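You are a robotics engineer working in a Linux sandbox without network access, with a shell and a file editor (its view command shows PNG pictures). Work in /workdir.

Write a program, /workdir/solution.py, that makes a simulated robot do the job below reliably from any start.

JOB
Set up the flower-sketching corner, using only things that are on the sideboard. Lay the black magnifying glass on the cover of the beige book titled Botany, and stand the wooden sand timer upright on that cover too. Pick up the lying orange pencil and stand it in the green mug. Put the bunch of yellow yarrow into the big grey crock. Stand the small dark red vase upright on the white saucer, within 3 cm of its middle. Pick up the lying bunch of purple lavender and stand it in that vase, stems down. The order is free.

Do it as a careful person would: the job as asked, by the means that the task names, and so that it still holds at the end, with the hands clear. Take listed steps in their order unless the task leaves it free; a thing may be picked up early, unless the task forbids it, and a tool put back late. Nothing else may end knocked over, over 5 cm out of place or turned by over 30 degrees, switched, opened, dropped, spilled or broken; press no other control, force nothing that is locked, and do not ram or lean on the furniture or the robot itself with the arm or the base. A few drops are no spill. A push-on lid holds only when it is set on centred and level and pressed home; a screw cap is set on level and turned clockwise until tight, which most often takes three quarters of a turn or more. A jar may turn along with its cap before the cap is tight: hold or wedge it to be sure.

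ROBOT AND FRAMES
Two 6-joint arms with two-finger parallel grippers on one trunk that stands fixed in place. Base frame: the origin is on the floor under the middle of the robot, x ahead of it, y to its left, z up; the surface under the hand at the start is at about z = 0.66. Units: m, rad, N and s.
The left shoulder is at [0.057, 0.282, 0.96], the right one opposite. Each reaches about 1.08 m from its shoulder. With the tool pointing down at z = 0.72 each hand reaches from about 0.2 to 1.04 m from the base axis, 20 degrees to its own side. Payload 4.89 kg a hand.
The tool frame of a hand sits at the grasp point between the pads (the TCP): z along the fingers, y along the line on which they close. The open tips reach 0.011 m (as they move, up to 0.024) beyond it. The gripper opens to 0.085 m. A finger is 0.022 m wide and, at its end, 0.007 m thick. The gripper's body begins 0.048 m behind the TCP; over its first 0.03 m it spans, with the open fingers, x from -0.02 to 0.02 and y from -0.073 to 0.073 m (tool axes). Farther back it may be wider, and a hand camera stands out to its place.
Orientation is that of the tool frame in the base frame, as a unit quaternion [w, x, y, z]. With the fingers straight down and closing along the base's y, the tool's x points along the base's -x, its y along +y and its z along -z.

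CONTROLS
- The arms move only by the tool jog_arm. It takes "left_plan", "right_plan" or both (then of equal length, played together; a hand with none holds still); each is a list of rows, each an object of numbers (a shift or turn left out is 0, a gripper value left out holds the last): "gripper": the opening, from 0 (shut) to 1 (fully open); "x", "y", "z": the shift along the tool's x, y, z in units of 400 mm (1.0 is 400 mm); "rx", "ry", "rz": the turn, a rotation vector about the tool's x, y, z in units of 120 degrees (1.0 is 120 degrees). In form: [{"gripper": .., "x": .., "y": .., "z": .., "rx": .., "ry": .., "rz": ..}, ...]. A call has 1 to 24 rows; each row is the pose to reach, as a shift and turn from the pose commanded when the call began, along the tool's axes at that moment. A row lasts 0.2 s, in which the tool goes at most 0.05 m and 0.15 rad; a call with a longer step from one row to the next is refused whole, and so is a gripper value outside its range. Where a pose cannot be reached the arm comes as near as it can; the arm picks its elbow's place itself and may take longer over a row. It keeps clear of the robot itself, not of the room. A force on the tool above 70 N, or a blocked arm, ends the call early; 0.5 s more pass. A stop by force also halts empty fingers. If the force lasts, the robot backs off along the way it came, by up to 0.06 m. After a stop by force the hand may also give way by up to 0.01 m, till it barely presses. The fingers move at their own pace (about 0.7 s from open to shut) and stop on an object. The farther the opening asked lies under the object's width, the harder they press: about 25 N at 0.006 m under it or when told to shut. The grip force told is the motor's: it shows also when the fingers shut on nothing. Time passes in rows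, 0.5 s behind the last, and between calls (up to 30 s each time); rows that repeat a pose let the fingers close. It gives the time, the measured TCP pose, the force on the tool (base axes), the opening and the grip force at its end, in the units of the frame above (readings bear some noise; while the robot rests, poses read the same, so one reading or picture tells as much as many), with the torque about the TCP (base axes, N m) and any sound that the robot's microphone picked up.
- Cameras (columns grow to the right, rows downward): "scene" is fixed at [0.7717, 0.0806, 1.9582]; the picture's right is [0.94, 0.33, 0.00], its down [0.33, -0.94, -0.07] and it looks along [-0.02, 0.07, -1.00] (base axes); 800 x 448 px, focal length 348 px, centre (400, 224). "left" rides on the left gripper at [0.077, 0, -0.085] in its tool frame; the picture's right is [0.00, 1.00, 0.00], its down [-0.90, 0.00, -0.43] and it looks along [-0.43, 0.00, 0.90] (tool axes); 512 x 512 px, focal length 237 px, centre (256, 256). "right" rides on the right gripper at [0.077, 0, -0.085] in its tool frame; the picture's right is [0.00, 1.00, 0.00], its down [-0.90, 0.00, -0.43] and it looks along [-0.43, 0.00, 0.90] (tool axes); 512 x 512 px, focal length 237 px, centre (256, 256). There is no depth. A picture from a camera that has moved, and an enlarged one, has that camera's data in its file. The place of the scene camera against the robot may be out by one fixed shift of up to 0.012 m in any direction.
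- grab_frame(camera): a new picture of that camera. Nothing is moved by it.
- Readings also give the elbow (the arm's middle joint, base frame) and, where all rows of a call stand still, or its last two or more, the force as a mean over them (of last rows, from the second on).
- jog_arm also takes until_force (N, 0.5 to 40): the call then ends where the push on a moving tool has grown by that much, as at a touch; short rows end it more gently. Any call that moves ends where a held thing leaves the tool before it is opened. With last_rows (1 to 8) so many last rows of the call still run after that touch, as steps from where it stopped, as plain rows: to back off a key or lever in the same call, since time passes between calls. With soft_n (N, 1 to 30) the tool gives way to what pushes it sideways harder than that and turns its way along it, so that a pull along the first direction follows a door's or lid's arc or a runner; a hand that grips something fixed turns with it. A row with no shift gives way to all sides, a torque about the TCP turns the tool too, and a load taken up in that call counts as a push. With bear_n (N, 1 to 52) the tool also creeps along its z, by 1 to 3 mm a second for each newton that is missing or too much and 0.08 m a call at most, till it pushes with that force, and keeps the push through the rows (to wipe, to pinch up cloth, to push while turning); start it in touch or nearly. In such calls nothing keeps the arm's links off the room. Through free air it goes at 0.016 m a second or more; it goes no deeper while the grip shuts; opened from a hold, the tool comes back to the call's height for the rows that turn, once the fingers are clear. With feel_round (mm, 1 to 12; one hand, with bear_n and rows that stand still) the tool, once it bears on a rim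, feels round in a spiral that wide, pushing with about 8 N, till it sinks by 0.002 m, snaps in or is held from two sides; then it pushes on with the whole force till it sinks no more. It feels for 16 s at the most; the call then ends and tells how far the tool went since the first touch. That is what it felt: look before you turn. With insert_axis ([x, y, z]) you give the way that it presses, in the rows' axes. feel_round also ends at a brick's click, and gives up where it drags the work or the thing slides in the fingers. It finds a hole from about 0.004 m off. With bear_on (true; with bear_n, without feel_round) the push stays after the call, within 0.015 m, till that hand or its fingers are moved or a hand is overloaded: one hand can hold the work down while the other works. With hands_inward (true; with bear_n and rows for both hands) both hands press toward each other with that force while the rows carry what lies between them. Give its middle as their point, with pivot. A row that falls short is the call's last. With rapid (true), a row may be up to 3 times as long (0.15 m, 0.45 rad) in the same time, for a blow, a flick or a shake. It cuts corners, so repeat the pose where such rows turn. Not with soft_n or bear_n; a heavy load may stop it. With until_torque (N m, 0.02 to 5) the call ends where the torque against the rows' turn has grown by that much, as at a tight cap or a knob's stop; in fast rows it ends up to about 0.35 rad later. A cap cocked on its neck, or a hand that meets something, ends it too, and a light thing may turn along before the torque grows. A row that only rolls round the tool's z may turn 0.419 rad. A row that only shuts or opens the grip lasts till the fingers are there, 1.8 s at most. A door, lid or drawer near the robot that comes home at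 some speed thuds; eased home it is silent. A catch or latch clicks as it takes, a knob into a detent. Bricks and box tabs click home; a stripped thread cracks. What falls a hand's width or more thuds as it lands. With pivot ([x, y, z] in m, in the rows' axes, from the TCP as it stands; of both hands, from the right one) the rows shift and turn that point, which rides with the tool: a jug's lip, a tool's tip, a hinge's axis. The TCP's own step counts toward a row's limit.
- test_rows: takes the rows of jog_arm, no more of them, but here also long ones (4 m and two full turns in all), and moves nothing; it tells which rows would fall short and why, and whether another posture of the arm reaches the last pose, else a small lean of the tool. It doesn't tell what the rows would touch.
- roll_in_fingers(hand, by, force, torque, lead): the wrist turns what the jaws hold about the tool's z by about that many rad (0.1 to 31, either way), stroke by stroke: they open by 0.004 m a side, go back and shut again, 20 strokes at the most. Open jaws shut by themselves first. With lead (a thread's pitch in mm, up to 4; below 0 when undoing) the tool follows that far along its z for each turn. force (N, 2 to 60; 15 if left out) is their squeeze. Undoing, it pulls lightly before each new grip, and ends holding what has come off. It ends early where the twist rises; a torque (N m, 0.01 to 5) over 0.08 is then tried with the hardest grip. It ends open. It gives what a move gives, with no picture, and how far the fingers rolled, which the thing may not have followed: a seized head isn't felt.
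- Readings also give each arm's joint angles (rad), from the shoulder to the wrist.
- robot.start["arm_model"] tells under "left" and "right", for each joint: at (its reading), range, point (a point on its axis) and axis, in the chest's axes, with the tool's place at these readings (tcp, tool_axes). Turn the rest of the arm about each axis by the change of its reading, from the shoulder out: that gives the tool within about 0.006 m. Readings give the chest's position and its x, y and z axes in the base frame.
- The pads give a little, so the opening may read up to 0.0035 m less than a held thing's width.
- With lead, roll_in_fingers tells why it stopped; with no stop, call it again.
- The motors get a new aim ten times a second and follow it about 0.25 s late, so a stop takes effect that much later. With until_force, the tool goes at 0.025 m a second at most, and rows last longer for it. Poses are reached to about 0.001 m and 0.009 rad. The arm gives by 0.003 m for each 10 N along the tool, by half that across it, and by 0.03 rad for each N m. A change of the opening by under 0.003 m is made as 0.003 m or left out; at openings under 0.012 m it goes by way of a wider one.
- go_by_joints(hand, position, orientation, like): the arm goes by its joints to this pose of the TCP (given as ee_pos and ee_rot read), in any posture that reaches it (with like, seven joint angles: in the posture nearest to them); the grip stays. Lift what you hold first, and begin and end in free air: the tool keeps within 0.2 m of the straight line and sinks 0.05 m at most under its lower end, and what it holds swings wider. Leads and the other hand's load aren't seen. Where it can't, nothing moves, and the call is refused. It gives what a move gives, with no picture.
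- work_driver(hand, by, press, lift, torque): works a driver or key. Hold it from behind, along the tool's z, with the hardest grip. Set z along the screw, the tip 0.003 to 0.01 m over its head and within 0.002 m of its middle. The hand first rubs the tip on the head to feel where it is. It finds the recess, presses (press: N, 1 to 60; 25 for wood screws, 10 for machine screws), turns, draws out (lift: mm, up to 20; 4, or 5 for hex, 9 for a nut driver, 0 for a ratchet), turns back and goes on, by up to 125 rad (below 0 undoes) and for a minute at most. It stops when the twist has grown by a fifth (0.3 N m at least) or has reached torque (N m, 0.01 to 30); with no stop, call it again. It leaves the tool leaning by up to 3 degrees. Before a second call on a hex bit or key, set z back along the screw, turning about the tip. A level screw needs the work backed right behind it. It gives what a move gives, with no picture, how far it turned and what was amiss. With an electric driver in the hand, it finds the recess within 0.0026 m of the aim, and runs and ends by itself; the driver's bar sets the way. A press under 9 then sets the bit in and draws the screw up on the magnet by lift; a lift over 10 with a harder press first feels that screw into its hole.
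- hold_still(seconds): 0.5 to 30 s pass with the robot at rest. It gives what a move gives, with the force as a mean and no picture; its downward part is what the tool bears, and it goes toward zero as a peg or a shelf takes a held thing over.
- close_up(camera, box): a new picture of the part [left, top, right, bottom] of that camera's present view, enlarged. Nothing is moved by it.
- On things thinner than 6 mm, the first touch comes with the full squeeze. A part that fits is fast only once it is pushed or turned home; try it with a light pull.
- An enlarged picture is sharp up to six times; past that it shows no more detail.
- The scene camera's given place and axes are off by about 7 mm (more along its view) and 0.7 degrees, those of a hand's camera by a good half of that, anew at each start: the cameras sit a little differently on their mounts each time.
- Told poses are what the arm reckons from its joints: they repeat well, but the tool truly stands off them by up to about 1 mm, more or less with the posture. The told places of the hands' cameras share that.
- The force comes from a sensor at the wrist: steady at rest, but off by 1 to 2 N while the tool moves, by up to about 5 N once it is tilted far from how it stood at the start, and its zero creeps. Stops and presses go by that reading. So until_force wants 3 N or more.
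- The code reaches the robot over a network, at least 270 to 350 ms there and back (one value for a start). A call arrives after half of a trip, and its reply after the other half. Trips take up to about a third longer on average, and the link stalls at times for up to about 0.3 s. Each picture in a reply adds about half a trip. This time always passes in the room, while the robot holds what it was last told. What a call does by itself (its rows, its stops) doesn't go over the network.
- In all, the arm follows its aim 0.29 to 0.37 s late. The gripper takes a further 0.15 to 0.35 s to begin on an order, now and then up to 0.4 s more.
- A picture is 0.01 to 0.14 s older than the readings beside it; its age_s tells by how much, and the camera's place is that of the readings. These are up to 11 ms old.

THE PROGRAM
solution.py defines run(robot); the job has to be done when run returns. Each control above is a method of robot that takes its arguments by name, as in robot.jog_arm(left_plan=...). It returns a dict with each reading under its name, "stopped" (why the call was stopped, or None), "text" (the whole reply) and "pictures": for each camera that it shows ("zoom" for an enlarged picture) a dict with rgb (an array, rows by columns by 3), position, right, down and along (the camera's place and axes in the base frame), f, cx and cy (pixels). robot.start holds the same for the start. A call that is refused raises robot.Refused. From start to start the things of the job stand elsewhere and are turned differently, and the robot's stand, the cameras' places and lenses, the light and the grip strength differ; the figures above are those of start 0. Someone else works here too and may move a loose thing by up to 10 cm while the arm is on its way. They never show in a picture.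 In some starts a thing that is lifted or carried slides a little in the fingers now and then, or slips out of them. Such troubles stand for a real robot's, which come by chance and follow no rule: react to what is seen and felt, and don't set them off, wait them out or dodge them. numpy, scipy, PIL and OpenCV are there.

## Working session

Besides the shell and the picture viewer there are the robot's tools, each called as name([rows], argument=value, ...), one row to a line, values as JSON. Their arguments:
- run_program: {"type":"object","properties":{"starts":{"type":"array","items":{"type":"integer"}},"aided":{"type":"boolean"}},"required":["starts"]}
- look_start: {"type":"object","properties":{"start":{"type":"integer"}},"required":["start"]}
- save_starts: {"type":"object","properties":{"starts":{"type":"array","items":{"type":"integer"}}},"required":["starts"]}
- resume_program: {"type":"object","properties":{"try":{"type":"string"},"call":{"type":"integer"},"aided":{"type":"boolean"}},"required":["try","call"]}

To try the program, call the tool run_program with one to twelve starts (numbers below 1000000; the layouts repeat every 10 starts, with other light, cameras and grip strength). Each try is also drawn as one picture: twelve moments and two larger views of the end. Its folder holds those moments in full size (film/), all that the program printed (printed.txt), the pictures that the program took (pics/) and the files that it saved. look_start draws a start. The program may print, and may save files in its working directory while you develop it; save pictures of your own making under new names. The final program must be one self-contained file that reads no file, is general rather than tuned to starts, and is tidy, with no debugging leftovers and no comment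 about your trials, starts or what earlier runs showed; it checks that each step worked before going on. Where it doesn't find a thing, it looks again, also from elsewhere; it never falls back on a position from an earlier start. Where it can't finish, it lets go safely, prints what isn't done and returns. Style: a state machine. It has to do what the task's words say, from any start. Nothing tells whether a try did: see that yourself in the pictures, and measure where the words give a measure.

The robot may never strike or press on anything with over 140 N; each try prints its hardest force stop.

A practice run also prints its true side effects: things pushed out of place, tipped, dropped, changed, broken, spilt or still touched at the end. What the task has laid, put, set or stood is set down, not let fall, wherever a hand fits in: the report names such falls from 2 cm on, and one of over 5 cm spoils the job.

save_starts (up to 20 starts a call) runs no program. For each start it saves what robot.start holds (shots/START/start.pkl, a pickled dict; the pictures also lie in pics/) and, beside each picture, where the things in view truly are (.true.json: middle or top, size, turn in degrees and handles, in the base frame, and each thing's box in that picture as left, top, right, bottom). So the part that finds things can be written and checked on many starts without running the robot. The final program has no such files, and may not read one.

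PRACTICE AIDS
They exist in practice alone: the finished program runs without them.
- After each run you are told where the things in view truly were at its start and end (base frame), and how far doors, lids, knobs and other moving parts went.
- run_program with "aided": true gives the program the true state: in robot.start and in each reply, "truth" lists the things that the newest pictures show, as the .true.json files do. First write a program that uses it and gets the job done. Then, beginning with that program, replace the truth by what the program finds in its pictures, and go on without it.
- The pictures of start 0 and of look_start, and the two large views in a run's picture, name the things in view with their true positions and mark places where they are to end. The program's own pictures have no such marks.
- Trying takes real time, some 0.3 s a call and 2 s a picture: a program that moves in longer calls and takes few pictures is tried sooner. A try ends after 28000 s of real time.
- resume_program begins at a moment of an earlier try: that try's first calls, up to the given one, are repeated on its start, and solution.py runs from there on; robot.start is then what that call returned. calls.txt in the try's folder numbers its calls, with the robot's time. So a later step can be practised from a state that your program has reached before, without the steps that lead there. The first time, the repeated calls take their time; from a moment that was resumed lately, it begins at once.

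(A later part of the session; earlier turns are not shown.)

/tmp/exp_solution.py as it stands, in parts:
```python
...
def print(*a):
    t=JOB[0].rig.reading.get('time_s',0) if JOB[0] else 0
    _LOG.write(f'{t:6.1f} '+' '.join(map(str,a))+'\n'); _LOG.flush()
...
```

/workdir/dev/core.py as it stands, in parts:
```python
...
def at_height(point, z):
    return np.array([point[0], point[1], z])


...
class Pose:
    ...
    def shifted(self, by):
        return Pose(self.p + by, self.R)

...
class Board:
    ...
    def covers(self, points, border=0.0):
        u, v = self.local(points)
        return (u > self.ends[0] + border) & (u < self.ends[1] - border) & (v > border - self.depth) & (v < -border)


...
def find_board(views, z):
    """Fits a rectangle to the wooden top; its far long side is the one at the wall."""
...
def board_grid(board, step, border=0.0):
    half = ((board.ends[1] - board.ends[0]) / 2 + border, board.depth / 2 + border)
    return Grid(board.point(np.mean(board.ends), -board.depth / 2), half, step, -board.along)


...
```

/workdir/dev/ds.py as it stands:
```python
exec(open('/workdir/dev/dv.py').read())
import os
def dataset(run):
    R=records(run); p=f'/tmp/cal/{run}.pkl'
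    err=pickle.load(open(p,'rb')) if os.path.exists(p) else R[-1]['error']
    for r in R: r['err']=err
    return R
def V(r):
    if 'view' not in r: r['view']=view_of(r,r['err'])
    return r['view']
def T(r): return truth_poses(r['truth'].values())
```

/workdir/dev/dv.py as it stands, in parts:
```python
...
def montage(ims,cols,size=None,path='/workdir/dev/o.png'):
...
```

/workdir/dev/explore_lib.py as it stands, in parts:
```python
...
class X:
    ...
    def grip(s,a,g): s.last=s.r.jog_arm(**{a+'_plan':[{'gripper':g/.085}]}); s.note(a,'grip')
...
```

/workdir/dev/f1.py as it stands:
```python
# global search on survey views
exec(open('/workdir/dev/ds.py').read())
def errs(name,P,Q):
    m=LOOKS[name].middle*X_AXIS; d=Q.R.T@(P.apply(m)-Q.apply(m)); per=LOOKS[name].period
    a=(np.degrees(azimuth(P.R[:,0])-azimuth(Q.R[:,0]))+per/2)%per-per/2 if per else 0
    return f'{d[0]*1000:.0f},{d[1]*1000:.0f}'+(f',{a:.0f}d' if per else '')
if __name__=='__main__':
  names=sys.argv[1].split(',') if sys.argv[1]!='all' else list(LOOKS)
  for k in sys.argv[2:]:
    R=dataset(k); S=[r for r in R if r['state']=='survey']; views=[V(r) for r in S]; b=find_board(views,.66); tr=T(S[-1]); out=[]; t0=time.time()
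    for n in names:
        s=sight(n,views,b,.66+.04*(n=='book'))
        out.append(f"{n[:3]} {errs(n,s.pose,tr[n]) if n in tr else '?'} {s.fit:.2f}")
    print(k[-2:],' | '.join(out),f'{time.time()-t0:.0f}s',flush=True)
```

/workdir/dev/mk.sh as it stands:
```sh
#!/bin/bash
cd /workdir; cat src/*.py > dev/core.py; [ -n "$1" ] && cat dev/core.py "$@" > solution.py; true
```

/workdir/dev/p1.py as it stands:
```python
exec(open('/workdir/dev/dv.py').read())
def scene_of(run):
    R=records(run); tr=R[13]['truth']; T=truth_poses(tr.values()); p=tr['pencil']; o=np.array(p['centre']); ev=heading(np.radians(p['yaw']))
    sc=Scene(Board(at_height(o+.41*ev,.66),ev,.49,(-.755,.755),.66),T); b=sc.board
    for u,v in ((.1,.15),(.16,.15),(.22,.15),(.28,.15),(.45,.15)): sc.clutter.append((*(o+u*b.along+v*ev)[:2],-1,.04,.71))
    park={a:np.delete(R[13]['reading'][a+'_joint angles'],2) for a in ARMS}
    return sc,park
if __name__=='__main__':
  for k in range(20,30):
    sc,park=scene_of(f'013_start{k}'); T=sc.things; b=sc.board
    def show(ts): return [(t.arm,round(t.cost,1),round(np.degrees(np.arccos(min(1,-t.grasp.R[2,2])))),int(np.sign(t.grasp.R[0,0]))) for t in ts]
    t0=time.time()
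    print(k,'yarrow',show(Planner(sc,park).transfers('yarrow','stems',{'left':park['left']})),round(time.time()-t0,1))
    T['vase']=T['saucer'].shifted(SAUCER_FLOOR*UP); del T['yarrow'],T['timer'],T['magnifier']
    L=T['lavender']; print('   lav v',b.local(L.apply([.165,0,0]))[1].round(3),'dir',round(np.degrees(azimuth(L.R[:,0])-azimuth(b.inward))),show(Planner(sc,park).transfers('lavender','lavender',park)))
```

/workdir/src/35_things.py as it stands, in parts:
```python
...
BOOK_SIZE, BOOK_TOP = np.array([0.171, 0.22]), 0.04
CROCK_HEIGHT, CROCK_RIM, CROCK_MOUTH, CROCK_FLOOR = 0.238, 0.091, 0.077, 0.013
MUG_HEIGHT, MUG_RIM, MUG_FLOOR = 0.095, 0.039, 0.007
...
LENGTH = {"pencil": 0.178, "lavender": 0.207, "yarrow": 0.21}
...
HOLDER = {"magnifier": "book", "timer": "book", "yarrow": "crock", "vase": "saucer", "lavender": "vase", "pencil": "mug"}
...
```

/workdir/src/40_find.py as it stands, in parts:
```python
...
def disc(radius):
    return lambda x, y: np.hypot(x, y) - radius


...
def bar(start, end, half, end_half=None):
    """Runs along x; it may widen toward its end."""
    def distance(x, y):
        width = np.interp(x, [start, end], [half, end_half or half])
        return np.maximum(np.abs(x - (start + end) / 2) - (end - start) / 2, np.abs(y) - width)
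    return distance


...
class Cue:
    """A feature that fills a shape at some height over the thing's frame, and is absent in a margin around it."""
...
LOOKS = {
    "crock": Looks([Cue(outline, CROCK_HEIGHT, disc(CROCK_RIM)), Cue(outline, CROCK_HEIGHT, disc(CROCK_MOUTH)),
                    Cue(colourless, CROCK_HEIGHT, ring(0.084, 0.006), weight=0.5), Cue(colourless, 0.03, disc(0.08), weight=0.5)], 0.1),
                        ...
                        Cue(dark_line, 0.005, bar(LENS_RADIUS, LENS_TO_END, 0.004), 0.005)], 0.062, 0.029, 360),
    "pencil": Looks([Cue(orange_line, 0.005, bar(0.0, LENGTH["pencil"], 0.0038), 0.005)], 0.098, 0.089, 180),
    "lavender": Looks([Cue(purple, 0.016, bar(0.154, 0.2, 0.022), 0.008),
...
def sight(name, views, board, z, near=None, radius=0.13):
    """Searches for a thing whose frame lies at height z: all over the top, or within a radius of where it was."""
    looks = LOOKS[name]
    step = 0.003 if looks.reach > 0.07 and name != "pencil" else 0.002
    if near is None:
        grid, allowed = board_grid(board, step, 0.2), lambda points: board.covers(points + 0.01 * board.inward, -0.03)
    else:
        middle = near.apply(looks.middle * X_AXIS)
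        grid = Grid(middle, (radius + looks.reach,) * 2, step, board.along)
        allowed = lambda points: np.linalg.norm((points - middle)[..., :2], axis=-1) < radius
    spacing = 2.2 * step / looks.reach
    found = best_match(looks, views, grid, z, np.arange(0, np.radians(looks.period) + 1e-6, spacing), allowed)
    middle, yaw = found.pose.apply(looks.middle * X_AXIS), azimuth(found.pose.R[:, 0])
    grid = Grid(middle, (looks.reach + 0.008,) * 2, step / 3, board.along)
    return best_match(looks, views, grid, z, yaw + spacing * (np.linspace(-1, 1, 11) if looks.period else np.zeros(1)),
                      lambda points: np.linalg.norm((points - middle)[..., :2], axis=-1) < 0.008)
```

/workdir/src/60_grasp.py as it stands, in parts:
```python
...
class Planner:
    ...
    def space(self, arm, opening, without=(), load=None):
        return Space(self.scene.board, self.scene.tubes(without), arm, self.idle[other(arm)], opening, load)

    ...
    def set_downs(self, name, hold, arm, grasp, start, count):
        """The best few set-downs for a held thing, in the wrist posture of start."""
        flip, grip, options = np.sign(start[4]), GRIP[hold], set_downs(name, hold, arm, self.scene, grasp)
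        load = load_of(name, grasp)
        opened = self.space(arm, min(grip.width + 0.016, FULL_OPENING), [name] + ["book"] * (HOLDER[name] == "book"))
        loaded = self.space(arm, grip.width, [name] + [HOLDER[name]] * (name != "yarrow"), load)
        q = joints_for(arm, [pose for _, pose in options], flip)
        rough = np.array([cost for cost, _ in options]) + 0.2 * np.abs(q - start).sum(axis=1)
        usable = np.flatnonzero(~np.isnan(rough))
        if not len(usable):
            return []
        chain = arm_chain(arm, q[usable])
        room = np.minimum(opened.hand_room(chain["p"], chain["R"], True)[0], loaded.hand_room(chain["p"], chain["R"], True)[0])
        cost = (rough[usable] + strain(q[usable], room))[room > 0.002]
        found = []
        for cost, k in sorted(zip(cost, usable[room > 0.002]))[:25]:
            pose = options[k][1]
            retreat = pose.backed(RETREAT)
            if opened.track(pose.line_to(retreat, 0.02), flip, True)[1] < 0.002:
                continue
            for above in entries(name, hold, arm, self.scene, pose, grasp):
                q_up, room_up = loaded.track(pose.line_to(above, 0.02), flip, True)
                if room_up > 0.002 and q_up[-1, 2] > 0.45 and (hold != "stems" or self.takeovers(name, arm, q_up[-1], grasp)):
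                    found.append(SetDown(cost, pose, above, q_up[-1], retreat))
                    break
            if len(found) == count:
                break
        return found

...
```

View /workdir/dev/o.png

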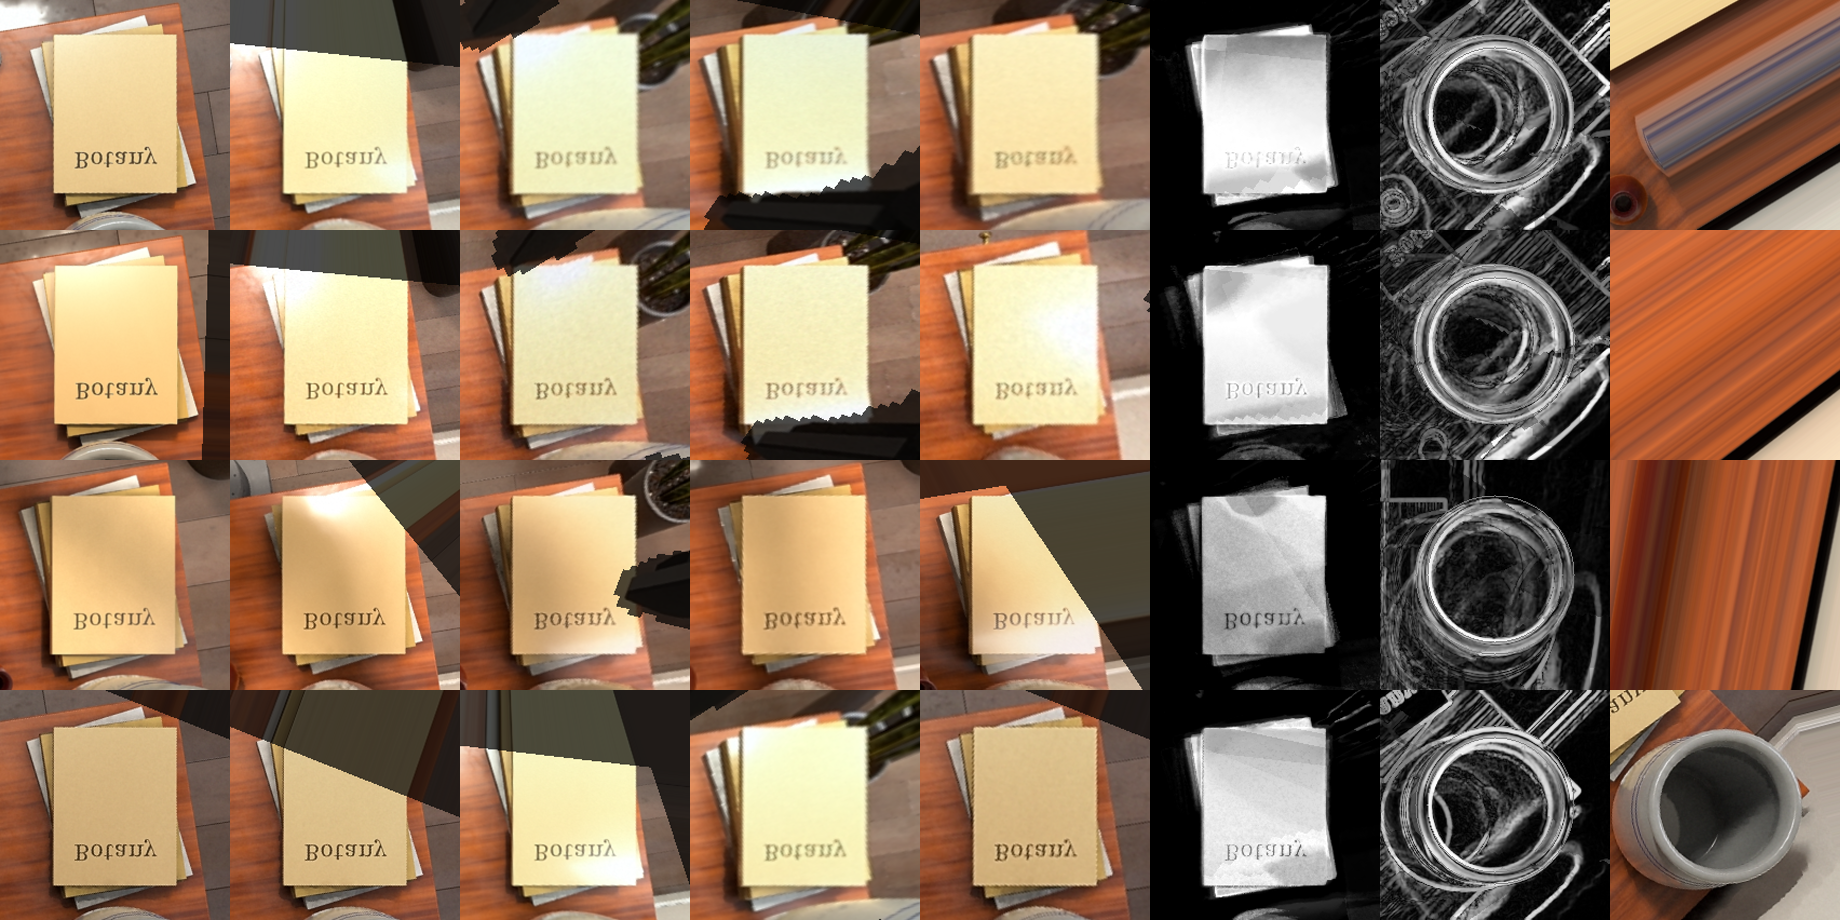

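```bash
cd /workdir; python - <<'E'
s=open('src/40_find.py').read()
s=s.replace('''        grid, allowed = board_grid(board, step, 0.2), lambda points: board.covers(points + 0.01 * board.inward, -0.03)
''','''        longer = replace(board, ends=(board.ends[0] - 0.1, board.ends[1] + 0.1))
        grid, allowed = board_grid(longer, step, looks.reach), lambda points: longer.covers(points, -0.01)
''')
s=s.replace('''Cue(outline, CROCK_HEIGHT, disc(CROCK_RIM)), Cue(outline, CROCK_HEIGHT, disc(CROCK_MOUTH)),''','''Cue(outline, 0.231, disc(CROCK_RIM)), Cue(outline, 0.231, disc(CROCK_MOUTH)),''')
s=s.replace('''bar(0.0, LENGTH["pencil"], 0.0038), 0.005)], 0.098''','''bar(0.003, 0.175, 0.0038), 0.005)], 0.098''')
open('src/40_find.py','w').write(s)
E
sed -i 's/0.238, 0.091, 0.077, 0.013/0.238, 0.091, 0.074, 0.013/' src/35_things.py; bash dev/mk.sh
cat > dev/f2.py <<'E'
# single-view relocation
exec(open('/workdir/dev/f1.py').read().split("if __name__")[0])
rng=np.random.default_rng(0)
for k in sys.argv[1:]:
    R=dataset(k); S=[r for r in R if r['state']=='survey']; b=find_board([V(r) for r in S[:9]],.66); out=[]; t0=time.time()
    for i,r in enumerate(R):
        if r['camera']=='scene' or r['state'] not in('approach','grasp','align'): continue
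        n=r['name'] if r['state']!='align' else HOLDER[r['name']]
        if r['state']!='align' and r['holding']: continue
        if r['state']=='align' and r['camera']!=r['arm']: continue
        tr=T(r)[n]; s=sight(n,[V(r)],b,tr.p[2],tr.shifted(at_height(rng.normal(0,.03,2),0)))
        out.append(f"{i}{r['state'][0:2]}:{n[:3]} {errs(n,s.pose,tr)} {s.fit:.2f}/{s.visible:.1f}")
    print(k[-2:],' | '.join(out),f'{time.time()-t0:.0f}s',flush=True)
E
(python dev/f1.py crock,book 013_start2{0,1,2,3,4};python dev/f2.py 013_start2{0,1,2,3,4}) > /tmp/c1a.txt 2>&1 & (python dev/f1.py crock,book 013_start2{5,6,7,8,9};python dev/f2.py 013_start2{5,6,7,8,9}) > /tmp/c1b.txt 2>&1; wait; cat /tmp/c1a.txt /tmp/c1b.txt
```

```text
20 cro 5,-2 0.57 | boo 1,1,-0d 0.68 3s
21 cro -1,-4 0.58 | boo 0,-2,-0d 0.70 3s
22 cro -7,-2 0.57 | boo 0,-2,-0d 0.69 3s
23 cro -10,5 0.60 | boo -0,2,-0d 0.71 3s
24 cro 4,0 0.56 | boo 2,-1,0d 0.74 3s
20 14ap:mag 1,1,-0d 0.63/1.0 | 17gr:mag 1,1,-0d 0.59/1.0 | 18al:boo 1,1,-0d 0.64/0.7 | 24ap:tim -0,-0 0.48/1.0 | 27gr:tim -1,-1 0.44/1.0 | 28al:boo 1,1,-0d 0.56/0.9 | 34ap:yar 1,2,1d 0.61/0.8 | 37gr:yar 18,3,2d 0.65/0.5 | 38ap:yar -0,1,1d 0.58/0.8 | 41gr:yar 17,2,2d 0.61/0.5 | 50al:cro 4,-1 0.49/0.9 | 56ap:vas 0,2 0.61/1.0 | 59gr:vas -0,2 0.64/1.0 | 60al:sau 0,1 0.56/1.0 | 66ap:lav 1,-1,0d 0.70/1.0 | 69gr:lav -0,-0,0d 0.69/1.0 | 71ap:lav 2,-0,-0d 0.69/1.0 | 74gr:lav 1,-0,-0d 0.68/1.0 | 76ap:lav 2,-1,-0d 0.69/1.0 | 79gr:lav 1,-0,-0d 0.68/1.0 | 81ap:lav 3,-0,1d 0.70/1.0 | 84gr:lav 2,0,1d 0.69/1.0 | 89al:vas 128,-71 0.18/1.0 | 95ap:pen -4,0,-0d 0.87/1.0 | 98gr:pen -3,-0,-0d 0.71/1.0 12s
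21 14ap:mag -1,1,1d 0.58/1.0 | 17gr:mag -1,-1,-0d 0.59/1.0 | 19ap:mag -1,-0,1d 0.60/1.0 | 22gr:mag -1,-0,1d 0.59/1.0 | 23al:boo 1,-13,-0d 0.70/0.7 | 29ap:tim 0,-2 0.68/1.0 | 32gr:tim 1,-3 0.64/1.0 | 33al:boo 0,-1,-0d 0.77/0.8 | 39ap:yar 2,2,2d 0.52/0.7 | 42gr:yar 15,3,3d 0.62/0.5 | 51al:cro 2,-1 0.53/1.0 | 57ap:vas 0,-2 0.51/1.0 | 60gr:vas 0,-2 0.44/1.0 | 61al:sau -1,-1 0.55/1.0 | 67ap:lav 1,-1,0d 0.73/0.9 | 70gr:lav 2,0,1d 0.74/0.9 | 72ap:lav 3,0,1d 0.69/1.0 | 75gr:lav 2,1,0d 0.73/0.9 | 80al:vas -3,2 0.60/0.7 | 86ap:pen -3,1,0d 0.89/1.0 | 89gr:pen -3,1,0d 0.86/1.0 | 91ap:pen 3,1,0d 0.89/1.0 | 94gr:pen 5,0,0d 0.79/1.0 | 96ap:pen 124,12,19d 0.10/1.0 | 99gr:pen 61,104,71d 0.10/1.0 | 101ap:pen 109,6,20d 0.10/1.0 | 104gr:pen 61,104,71d 0.09/1.0 11s
22 14ap:mag -1,2,3d 0.61/1.0 | 17gr:mag -1,2,3d 0.57/1.0 | 18al:boo -0,-1,-0d 0.76/0.7 | 24ap:tim -3,-2 0.63/1.0 | 27gr:tim -4,-2 0.61/1.0 | 28al:boo -0,-0,-0d 0.66/0.8 | 34ap:yar 1,-0,0d 0.62/0.8 | 37gr:yar 7,-1,-0d 0.63/0.6 | 46al:cro 42,148 0.33/1.0 | 52ap:vas -1,-1 0.61/1.0 | 55gr:vas -1,-0 0.61/1.0 | 56al:sau -0,-1 0.56/1.0 | 62ap:lav 4,0,0d 0.71/1.0 | 65gr:lav 2,-0,0d 0.70/1.0 | 70al:vas -0,0 0.88/0.5 | 76ap:pen -2,2,-0d 0.85/1.0 | 79gr:pen -2,2,-0d 0.81/1.0 | 81ap:pen -4,-2,-0d 0.84/1.0 | 84gr:pen -5,-2,-0d 0.82/1.0 8s
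23 14ap:mag -1,-2,-2d 0.56/1.0 | 17gr:mag -1,-2,-3d 0.61/0.9 | 18al:boo -0,1,-0d 0.74/0.7 | 24ap:tim -0,-0 0.68/1.0 | 27gr:tim -1,-1 0.68/1.0 | 28al:boo -0,1,0d 0.74/0.9 | 34ap:yar 2,3,2d 0.59/0.7 | 37gr:yar 3,2,1d 0.64/0.5 | 46al:cro 3,1 0.55/1.0 | 52ap:vas 1,1 0.54/1.0 | 55gr:vas 1,1 0.53/1.0 | 56al:sau -1,1 0.60/1.0 | 62ap:lav 2,-1,1d 0.73/1.0 | 65gr:lav 1,-1,1d 0.71/1.0 | 67ap:lav 1,-0,1d 0.72/1.0 | 70gr:lav 0,-0,1d 0.72/1.0 | 72ap:lav 3,-0,0d 0.72/1.0 | 75gr:lav 0,0,0d 0.71/1.0 | 77ap:lav 2,-3,-1d 0.67/1.0 | 80gr:lav 1,-2,-0d 0.67/1.0 | 85al:vas -1,3 0.76/0.3 | 91ap:pen -5,-1,0d 0.88/1.0 | 94gr:pen -5,-1,0d 0.88/1.0 | 96ap:pen 5,-0,-0d 0.89/1.0 | 99gr:pen 5,-0,-0d 0.88/1.0 | 104al:mug 3,-3,-6d 0.57/0.5 11s
24 14ap:mag 1,0,-0d 0.58/1.0 | 17gr:mag 1,0,-0d 0.55/0.9 | 19ap:mag 0,-0,-0d 0.58/1.0 | 22gr:mag 1,-0,-0d 0.52/0.9 | 23al:boo 0,-0,-0d 0.69/0.8 | 29ap:tim -2,-1 0.46/1.0 | 32gr:tim -1,-1 0.44/1.0 | 33al:boo 1,-1,-0d 0.67/0.9 | 39ap:yar 3,1,1d 0.52/0.8 | 42gr:yar 18,2,2d 0.56/0.5 | 51al:cro 3,-1 0.54/1.0 | 57ap:vas 0,-0 0.55/1.0 | 60gr:vas 0,0 0.53/1.0 | 61al:sau 0,-1 0.53/1.0 | 67ap:lav 3,0,-0d 0.66/1.0 | 70gr:lav 2,-0,-0d 0.66/1.0 | 75al:vas -0,1 0.89/0.5 | 81ap:pen -4,1,0d 0.88/1.0 | 84gr:pen -5,1,0d 0.77/1.0 | 89al:mug 72,-16,-93d 0.47/0.7 8s
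25 cro 4,-2 0.55 | boo -2,-0,0d 0.70 3s
26 cro 5,-1 0.58 | boo -1,-1,-0d 0.66 3s
27 cro 4,-0 0.60 | boo -2,0,-0d 0.69 3s
28 cro 1,-1 0.57 | boo -1,-1,-0d 0.75 3s
29 cro 3,1 0.61 | boo -1,0,-0d 0.75 3s
25 14ap:mag 0,-1,-1d 0.65/1.0 | 17gr:mag 0,-1,-0d 0.66/0.9 | 18al:boo -1,0,0d 0.84/0.7 | 24ap:tim -2,-0 0.67/1.0 | 27gr:tim -2,-1 0.61/1.0 | 28al:boo -0,0,-0d 0.58/0.7 | 34ap:yar 1,2,1d 0.48/0.8 | 37gr:yar 6,4,2d 0.55/0.7 | 46al:cro 1,-1 0.48/1.0 | 52ap:vas 0,-0 0.56/1.0 | 55gr:vas 1,-0 0.51/1.0 | 56al:sau 0,1 0.48/1.0 | 62ap:lav 1,-0,0d 0.70/1.0 | 65gr:lav 0,-1,0d 0.69/1.0 | 67ap:lav 2,-1,0d 0.70/1.0 | 70gr:lav 1,-1,0d 0.69/1.0 | 75al:vas 3,-0 0.72/0.5 | 81ap:pen -3,0,0d 0.88/1.0 | 84gr:pen -3,-0,-0d 0.84/1.0 8s
26 14ap:mag 1,0,-1d 0.57/1.0 | 17gr:mag 1,0,-1d 0.50/0.9 | 18al:boo -0,-1,-0d 0.87/0.7 | 24ap:tim -4,-0 0.60/1.0 | 27gr:tim -4,-0 0.58/1.0 | 28al:boo -1,-1,-0d 0.73/0.8 | 34ap:yar 0,1,1d 0.57/0.7 | 37gr:yar -0,1,1d 0.62/0.5 | 46al:cro 1,-1 0.53/1.0 | 52ap:vas 0,-0 0.57/1.0 | 55gr:vas -0,0 0.48/1.0 | 56al:sau -0,0 0.50/1.0 | 62ap:lav 2,1,-0d 0.67/1.0 | 65gr:lav 1,1,-0d 0.68/1.0 | 70al:vas -56,73 0.11/0.8 | 76ap:pen -2,1,-0d 0.84/1.0 | 79gr:pen -2,1,0d 0.74/1.0 | 81ap:pen -2,1,-0d 0.81/1.0 | 84gr:pen -3,1,-0d 0.79/1.0 | 89al:mug -39,118,-14d 0.27/1.0 | 96al:mug -5,120,93d 0.80/0.5 9s
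27 14ap:mag -0,2,0d 0.59/1.0 | 17gr:mag 0,2,-1d 0.58/1.0 | 18al:boo -2,-0,-0d 0.69/0.7 | 24ap:tim -0,-2 0.63/1.0 | 27gr:tim -0,-3 0.49/1.0 | 28al:boo -2,-0,-0d 0.66/0.8 | 34ap:yar 1,1,1d 0.50/0.7 | 37gr:yar 11,3,2d 0.57/0.5 | 46al:cro 1,2 0.54/1.0 | 52ap:vas -1,1 0.59/1.0 | 55gr:vas -2,-0 0.50/1.0 | 56al:sau -1,0 0.54/1.0 | 62ap:lav 3,1,-0d 0.70/1.0 | 65gr:lav 2,1,-0d 0.74/0.9 | 70al:vas -2,1 0.70/0.4 | 76ap:pen -2,2,-0d 0.87/1.0 | 79gr:pen -2,2,-0d 0.86/1.0 | 81ap:pen -3,2,-0d 0.87/1.0 | 84gr:pen -3,1,-0d 0.85/1.0 | 89al:mug -72,8,73d 0.20/0.7 8s
28 14ap:mag 1,-1,1d 0.59/1.0 | 17gr:mag 2,-1,1d 0.60/0.9 | 18al:boo 0,-0,-0d 0.69/0.7 | 24ap:tim -0,0 0.58/1.0 | 27gr:tim -1,1 0.54/1.0 | 28al:boo 0,1,-0d 0.70/0.8 | 34ap:yar 1,2,1d 0.62/0.8 | 37gr:yar 2,1,1d 0.60/0.6 | 46al:cro 2,1 0.46/1.0 | 50ap:vas -0,0 0.58/1.0 | 53gr:vas 0,1 0.45/1.0 | 54al:sau -1,1 0.52/1.0 | 60ap:lav 1,-1,-0d 0.67/1.0 | 63gr:lav -1,-1,-0d 0.68/1.0 | 65ap:lav 1,-1,0d 0.67/1.0 | 68gr:lav 1,-1,0d 0.69/1.0 | 73al:vas -49,101 0.29/0.4 | 79ap:pen -2,1,-0d 0.88/1.0 | 82gr:pen -3,1,-0d 0.83/1.0 | 84ap:pen -5,0,-0d 0.89/1.0 | 87gr:pen -5,-0,-0d 0.84/1.0 9s
29 14ap:mag 2,-0,-1d 0.53/1.0 | 17gr:mag 3,0,-1d 0.51/0.9 | 18al:boo -1,-1,-0d 0.67/0.8 | 24ap:tim -2,0 0.49/1.0 | 27gr:tim -3,-0 0.50/1.0 | 28al:boo -1,1,0d 0.62/0.9 | 34ap:yar 16,3,2d 0.57/0.6 | 37gr:yar 14,4,2d 0.58/0.5 5s
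```

```bash
cd /workdir; for d in runs/01[3-9]* runs/02*; do [ -f $d/log.txt ] && grep -A1 MOVED $d/log.txt | grep -v '^--' | paste - - | awk -v d=${d#runs/} '{print d, $0}' | cut -c1-150; done | head -70; ls runs/013_start20; cat runs/013_start21/printed.txt | head -30
```

```text
013_start20  138.4 MOVED yarrow [-0.0423 -0.0002  0.    ]	 140.5  end grasp yarrow ([0.381, 0.202, 0.678], -57.0, 1) cpu 0.0
013_start20  313.2 MOVED lavender [-0.0127 -0.0902  0.    ]	 313.2  end recover lavender ([0.532, 0.346, 0.671], 139.0, 2) cpu 0.0
013_start20  365.6 MOVED lavender [-0.0018 -0.0328  0.    ]	 365.6  end recover lavender ([0.546, 0.328, 0.671], 127.0, 2) cpu 0.0
013_start20  476.2 MOVED pencil [-0.006   0.5507  0.    ]	 476.2  end recover pencil ([0.353, 0.563, 0.759], -167.0, 90) cpu 0.0
013_start21   60.0 MOVED magnifier [0.0342 0.0411 0.    ]	  60.0  end recover magnifier ([0.628, -0.203, 0.664], 56.0, 0) cpu 0.0
013_start21  461.0 MOVED pencil [0.0609 0.2261 0.    ]	 461.0  end recover pencil ([0.47, 0.309, 0.664], -52.0, 90) cpu 0.0
013_start21  501.4 MOVED pencil [0.0769 0.204  0.    ]	 501.4  end recover pencil ([0.388, 0.452, 0.004], 94.0, 90) cpu 0.0
013_start22  398.2 MOVED pencil [0.2497 0.2295 0.    ]	 398.2  end recover pencil ([0.711, 0.272, 0.664], -104.0, 90) cpu 0.0
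013_start22  445.7 MOVED pencil [-0.0547  0.1463  0.    ]	 445.7  end recover pencil ([0.634, 0.378, 0.004], -134.0, 90) cpu 0.0
013_start23  316.0 MOVED lavender [-0.0089  0.0089  0.    ]	 316.0  end recover lavender ([0.618, 0.209, 0.671], 125.0, 2) cpu 0.0
013_start23  339.1 MOVED lavender [-0.0025 -0.002   0.    ]	 339.1  end recover lavender ([0.617, 0.208, 0.671], 124.0, 2) cpu 0.0
013_start23  368.2 MOVED lavender [ 0.0209 -0.0698  0.    ]	 368.2  end recover lavender ([0.644, 0.142, 0.664], 120.0, 174) cpu 0.0
013_start23  476.0 MOVED pencil [-0.117   0.1114  0.    ]	 476.0  end recover pencil ([0.345, 0.086, 0.664], -102.0, 90) cpu 0.0
013_start24   67.0 MOVED magnifier [0.0443 0.0485 0.    ]	  67.0  end recover magnifier ([0.569, -0.132, 0.664], 175.0, 0) cpu 0.0
013_start25  438.5 MOVED pencil [0.416  0.1397 0.    ]	 438.5  end recover pencil ([0.754, 0.322, 0.664], 54.0, 90) cpu 0.0
013_start26  428.4 MOVED mug [-0.053  0.039  0.   ]	 428.4  end align pencil ([0.362, 0.429, 0.712], -148.0, 126) cpu 0.8
013_start26  450.3 MOVED mug [-0.002  0.005  0.   ]	 454.1  end align pencil ([0.317, 0.461, 0.759], -150.0, 90) cpu 0.7
013_start26  465.7 MOVED mug [-0.001  0.005  0.   ]	 465.7  end check pencil ([0.32, 0.469, 0.759], 31.0, 90) cpu 0.1
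013_start27  392.0 MOVED pencil [-0.0058  0.0075  0.    ]	 392.0  end recover pencil ([0.302, 0.059, 0.664], 49.0, 90) cpu 0.0
013_start28  221.2 MOVED yarrow [-0.0269 -0.0939 -0.1632]	 221.2  end recover yarrow ([0.905, -0.078, 0.753], 97.0, 111) cpu 0.0
013_start28  301.0 MOVED lavender [-0.0222 -0.022   0.    ]	 301.0  end recover lavender ([0.682, 0.208, 0.671], -22.0, 2) cpu 0.0
013_start28  411.1 MOVED pencil [0.126  0.3609 0.    ]	 411.1  end recover pencil ([0.438, 0.362, 0.664], 135.0, 90) cpu 0.0
013_start28  435.7 MOVED pencil [-0.1318 -0.122   0.    ]	 435.7  end recover pencil ([0.431, 0.367, 0.664], -44.0, 90) cpu 0.0
calls.txt
film
film.png
log.txt
pics
printed.txt
solution.py
views.pkl
pending ['pencil']
```

```bash
cd /workdir; cat > /tmp/a.py <<'E'
exec(open('/workdir/dev/ds.py').read())
ims=[]
for k in range(20,30):
    R=dataset(f'013_start{k}')
    for i,r in enumerate(R):
        if r['state']=='align' and r['camera'] not in('scene',r['arm']) and r['picture']['f']>300 and r['name']!='yarrow':
            im=r['picture']['rgb'].copy(); cv2.putText(im,f"{k} {i} {r['picture']['f']:.0f}",(5,40),0,1.3,(0,255,255),3); ims.append(im)
montage(ims,8,(235,235))
E
python /tmp/a.py
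```

```text
(no output)
```

View /workdir/dev/o.png

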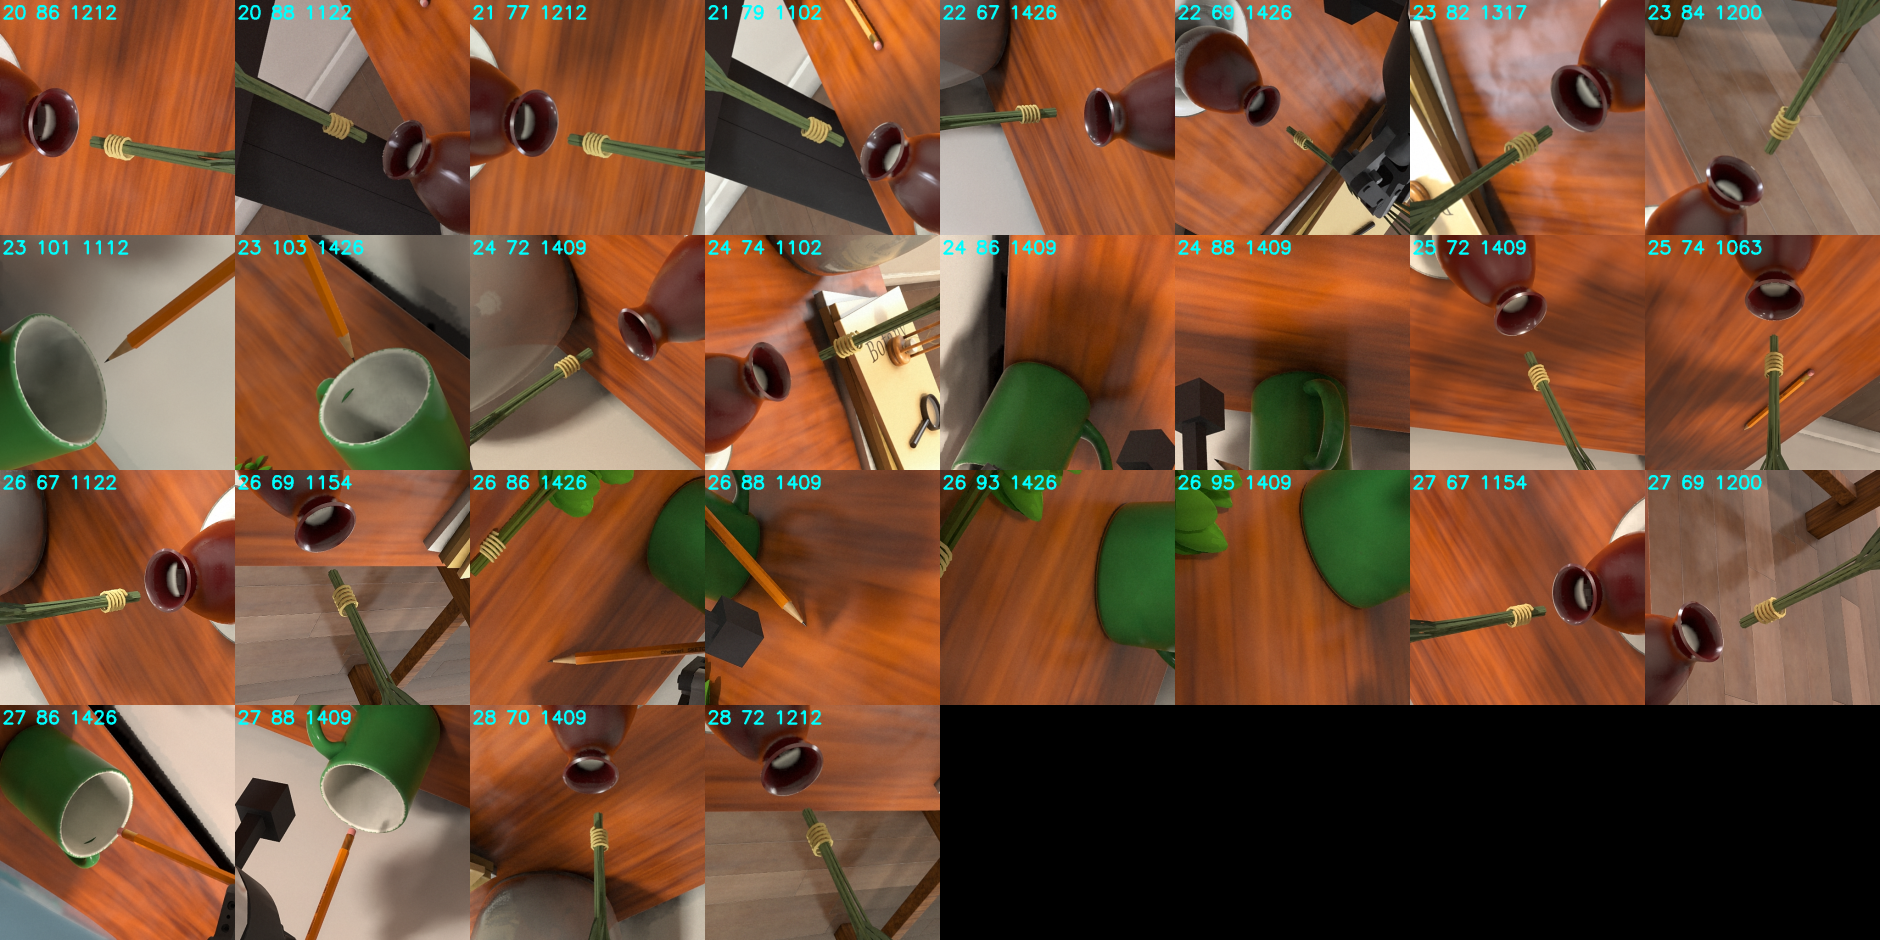

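```bash
cd /workdir; cat > /tmp/a.py <<'E'
exec(open('/workdir/dev/ds.py').read())
ims=[]
for k in (20,21,22,23,25,27):
    R=dataset(f'013_start{k}')
    for name in ('magnifier','timer','yarrow','vase','lavender','pencil'):
        rs=[r for r in R if r['state']=='check' and r['name']==name and r['camera']!='scene']
        ims.append(rs[0]['picture']['rgb'] if rs else np.zeros((9,9,3)))
    ims.append(R[-3]['picture']['rgb'][:,100:700])
    ims.append(R[-4]['picture']['rgb'][:,100:700])
montage(ims,8,(240,240))
E
python /tmp/a.py
```

```text
(no output)
```

View /workdir/dev/o.png

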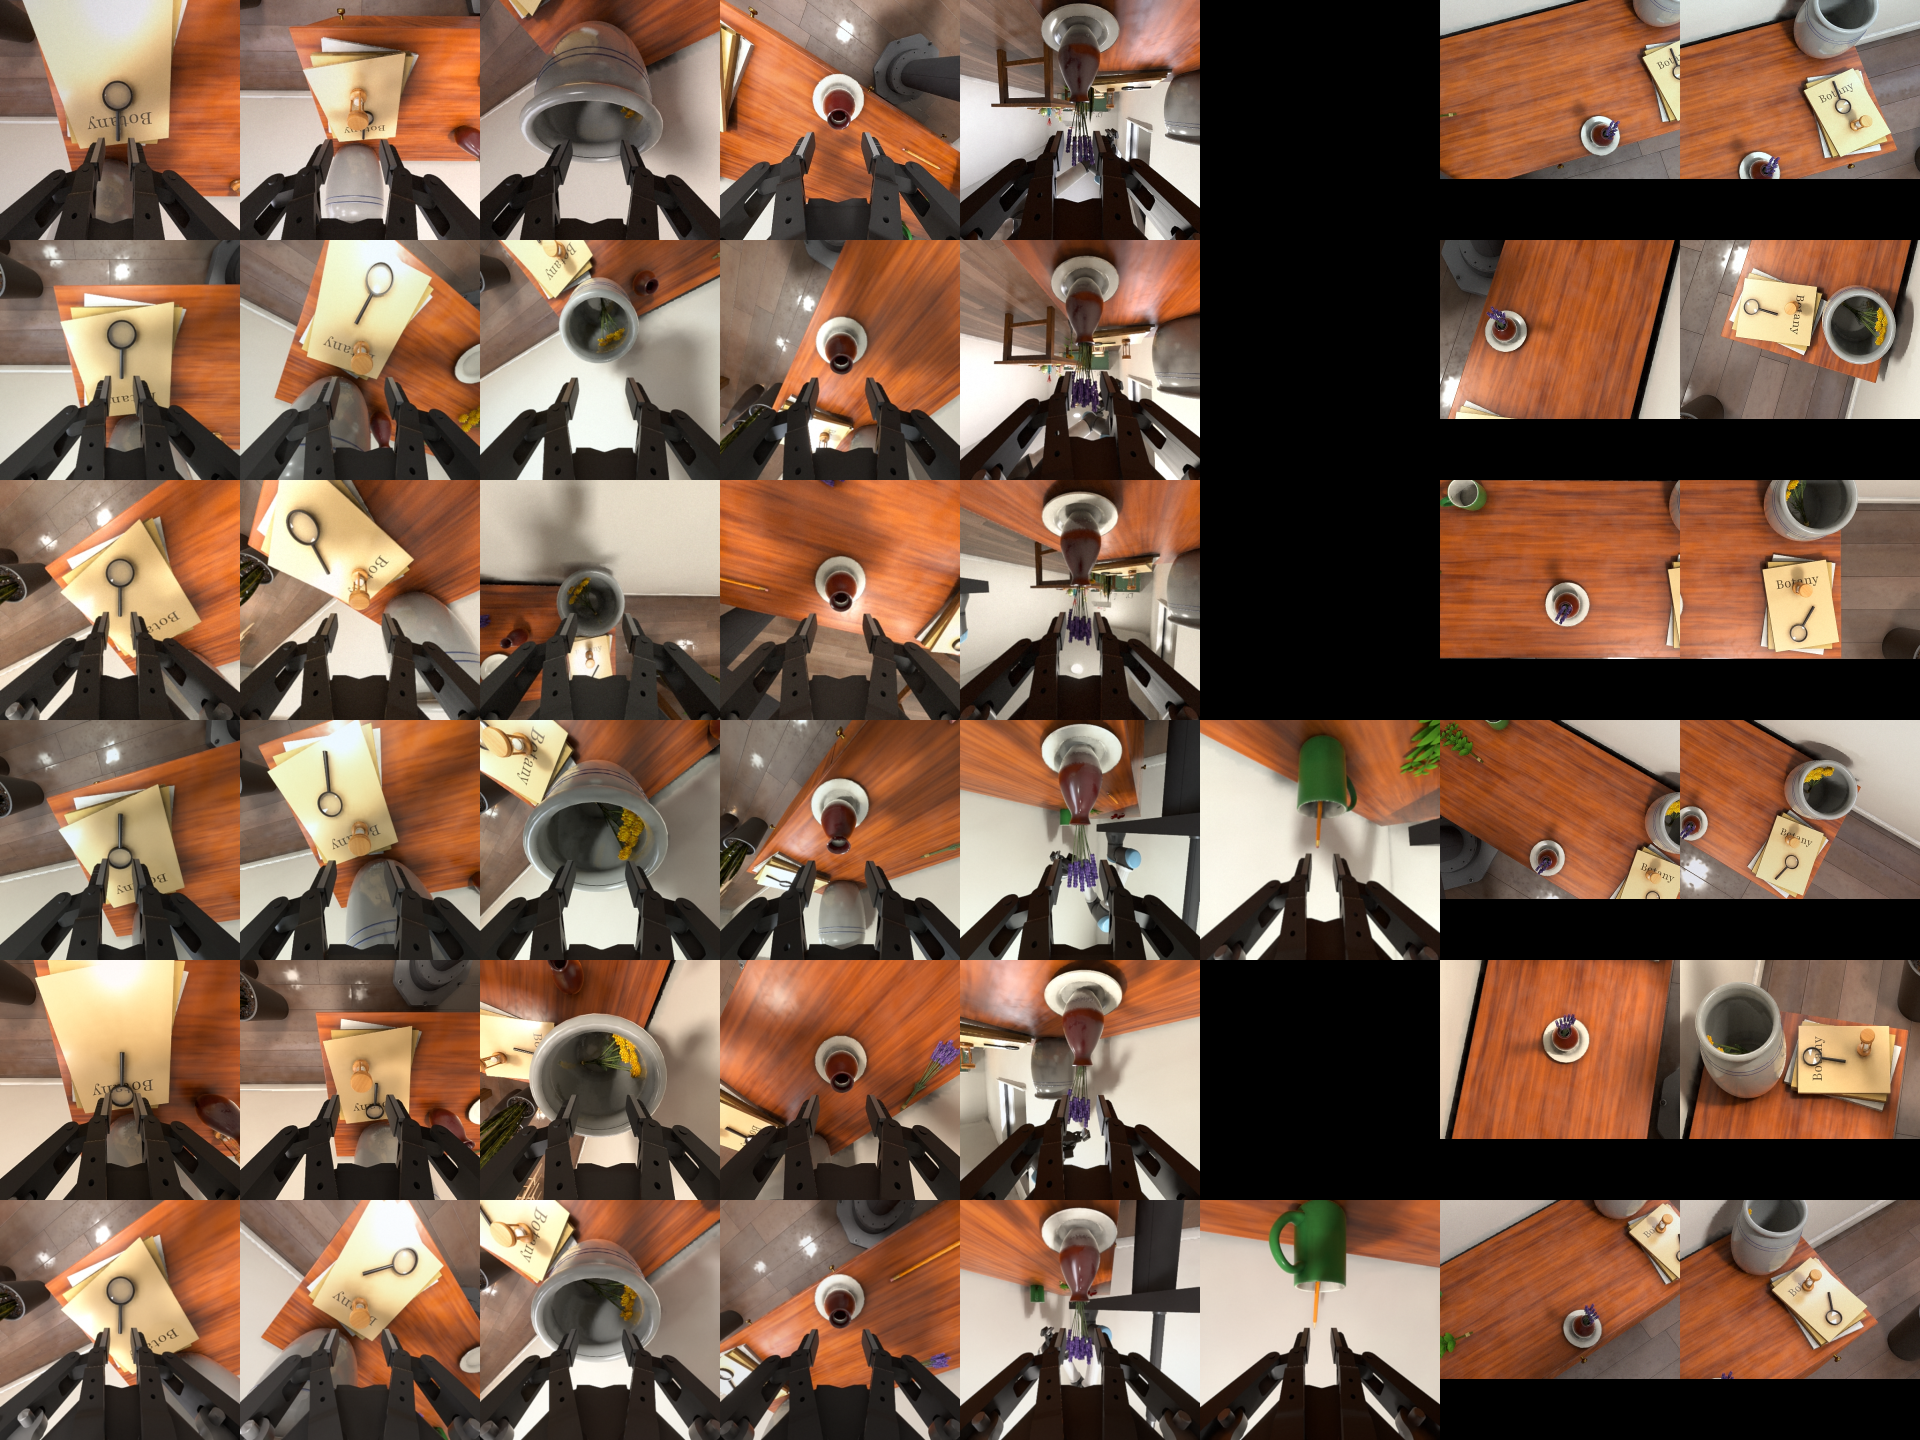

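```bash
cd /workdir; python - <<'E'
s=open('src/60_grasp.py').read()
s=s.replace('''loaded = self.space(arm, grip.width, [name] + [HOLDER[name]] * (name != "yarrow"), load)''','''loaded = self.space(arm, grip.width, [name] + [HOLDER[name], HOLDER.get(HOLDER[name])] * (name != "yarrow"), load)''')
open('src/60_grasp.py','w').write(s)
E
bash dev/mk.sh; python dev/p1.py
```

```text
20 yarrow [('left', np.float64(1.6), 20, -1), ('left', np.float64(1.6), 10, -1), ('left', np.float64(2.1), 0, -1)] 0.8
   lav v -0.091 dir 116 [('left', np.float64(2.7), 10, -1), ('left', np.float64(2.9), 20, -1), ('left', np.float64(5.0), 10, 1)]
21 yarrow [('left', np.float64(1.5), 10, -1), ('left', np.float64(1.6), 20, -1), ('left', np.float64(4.1), 10, -1)] 1.1
   lav v -0.068 dir 93 [('left', np.float64(3.3), 10, -1), ('left', np.float64(3.7), 20, -1), ('right', np.float64(3.8), 10, -1)]
22 yarrow [('left', np.float64(1.5), 10, -1), ('left', np.float64(1.5), 20, -1), ('left', np.float64(2.0), 0, -1)] 0.8
   lav v -0.15 dir -90 [('left', np.float64(1.7), 20, -1), ('left', np.float64(1.8), 10, -1), ('right', np.float64(1.9), 20, -1)]
23 yarrow [('left', np.float64(1.5), 10, -1), ('left', np.float64(1.6), 20, -1)] 0.8
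   lav v -0.08 dir 82 [('right', np.float64(2.8), 0, 1), ('right', np.float64(2.8), 20, -1), ('right', np.float64(3.0), 10, -1)]
24 yarrow [('left', np.float64(1.5), 10, -1), ('left', np.float64(1.5), 20, -1), ('left', np.float64(3.7), 10, -1)] 1.1
   lav v -0.15 dir -97 [('left', np.float64(1.7), 20, -1), ('left', np.float64(1.8), 30, -1), ('left', np.float64(1.9), 10, -1)]
25 yarrow [('left', np.float64(1.8), 10, -1), ('left', np.float64(1.9), 20, -1), ('left', np.float64(2.2), 0, -1)] 1.0
   lav v -0.082 dir 115 [('left', np.float64(2.1), 10, -1), ('left', np.float64(2.1), 20, -1), ('left', np.float64(2.2), 30, -1)]
26 yarrow [('left', np.float64(1.9), 10, -1), ('left', np.float64(1.9), 20, -1), ('left', np.float64(2.5), 0, -1)] 1.1
   lav v -0.156 dir 94 [('right', np.float64(2.2), 20, -1), ('left', np.float64(2.3), 20, -1), ('right', np.float64(2.4), 30, -1)]
27 yarrow [('left', np.float64(1.5), 10, -1), ('left', np.float64(1.6), 20, -1)] 0.6
   lav v -0.087 dir 80 [('right', np.float64(2.6), 20, -1), ('right', np.float64(2.7), 0, 1), ('right', np.float64(2.9), 10, 1)]
28 yarrow [('left', np.float64(1.5), 10, -1), ('left', np.float64(1.5), 20, -1), ('left', np.float64(2.0), 0, -1)] 0.9
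   lav v -0.044 dir -70 []
29 yarrow [('left', np.float64(1.5), 10, -1), ('left', np.float64(1.6), 20, -1), ('left', np.float64(2.0), 0, -1)] 0.9
   lav v -0.089 dir -121 [('right', np.float64(1.9), 20, -1), ('right', np.float64(2.1), 30, -1), ('right', np.float64(2.2), 10, -1)]
```

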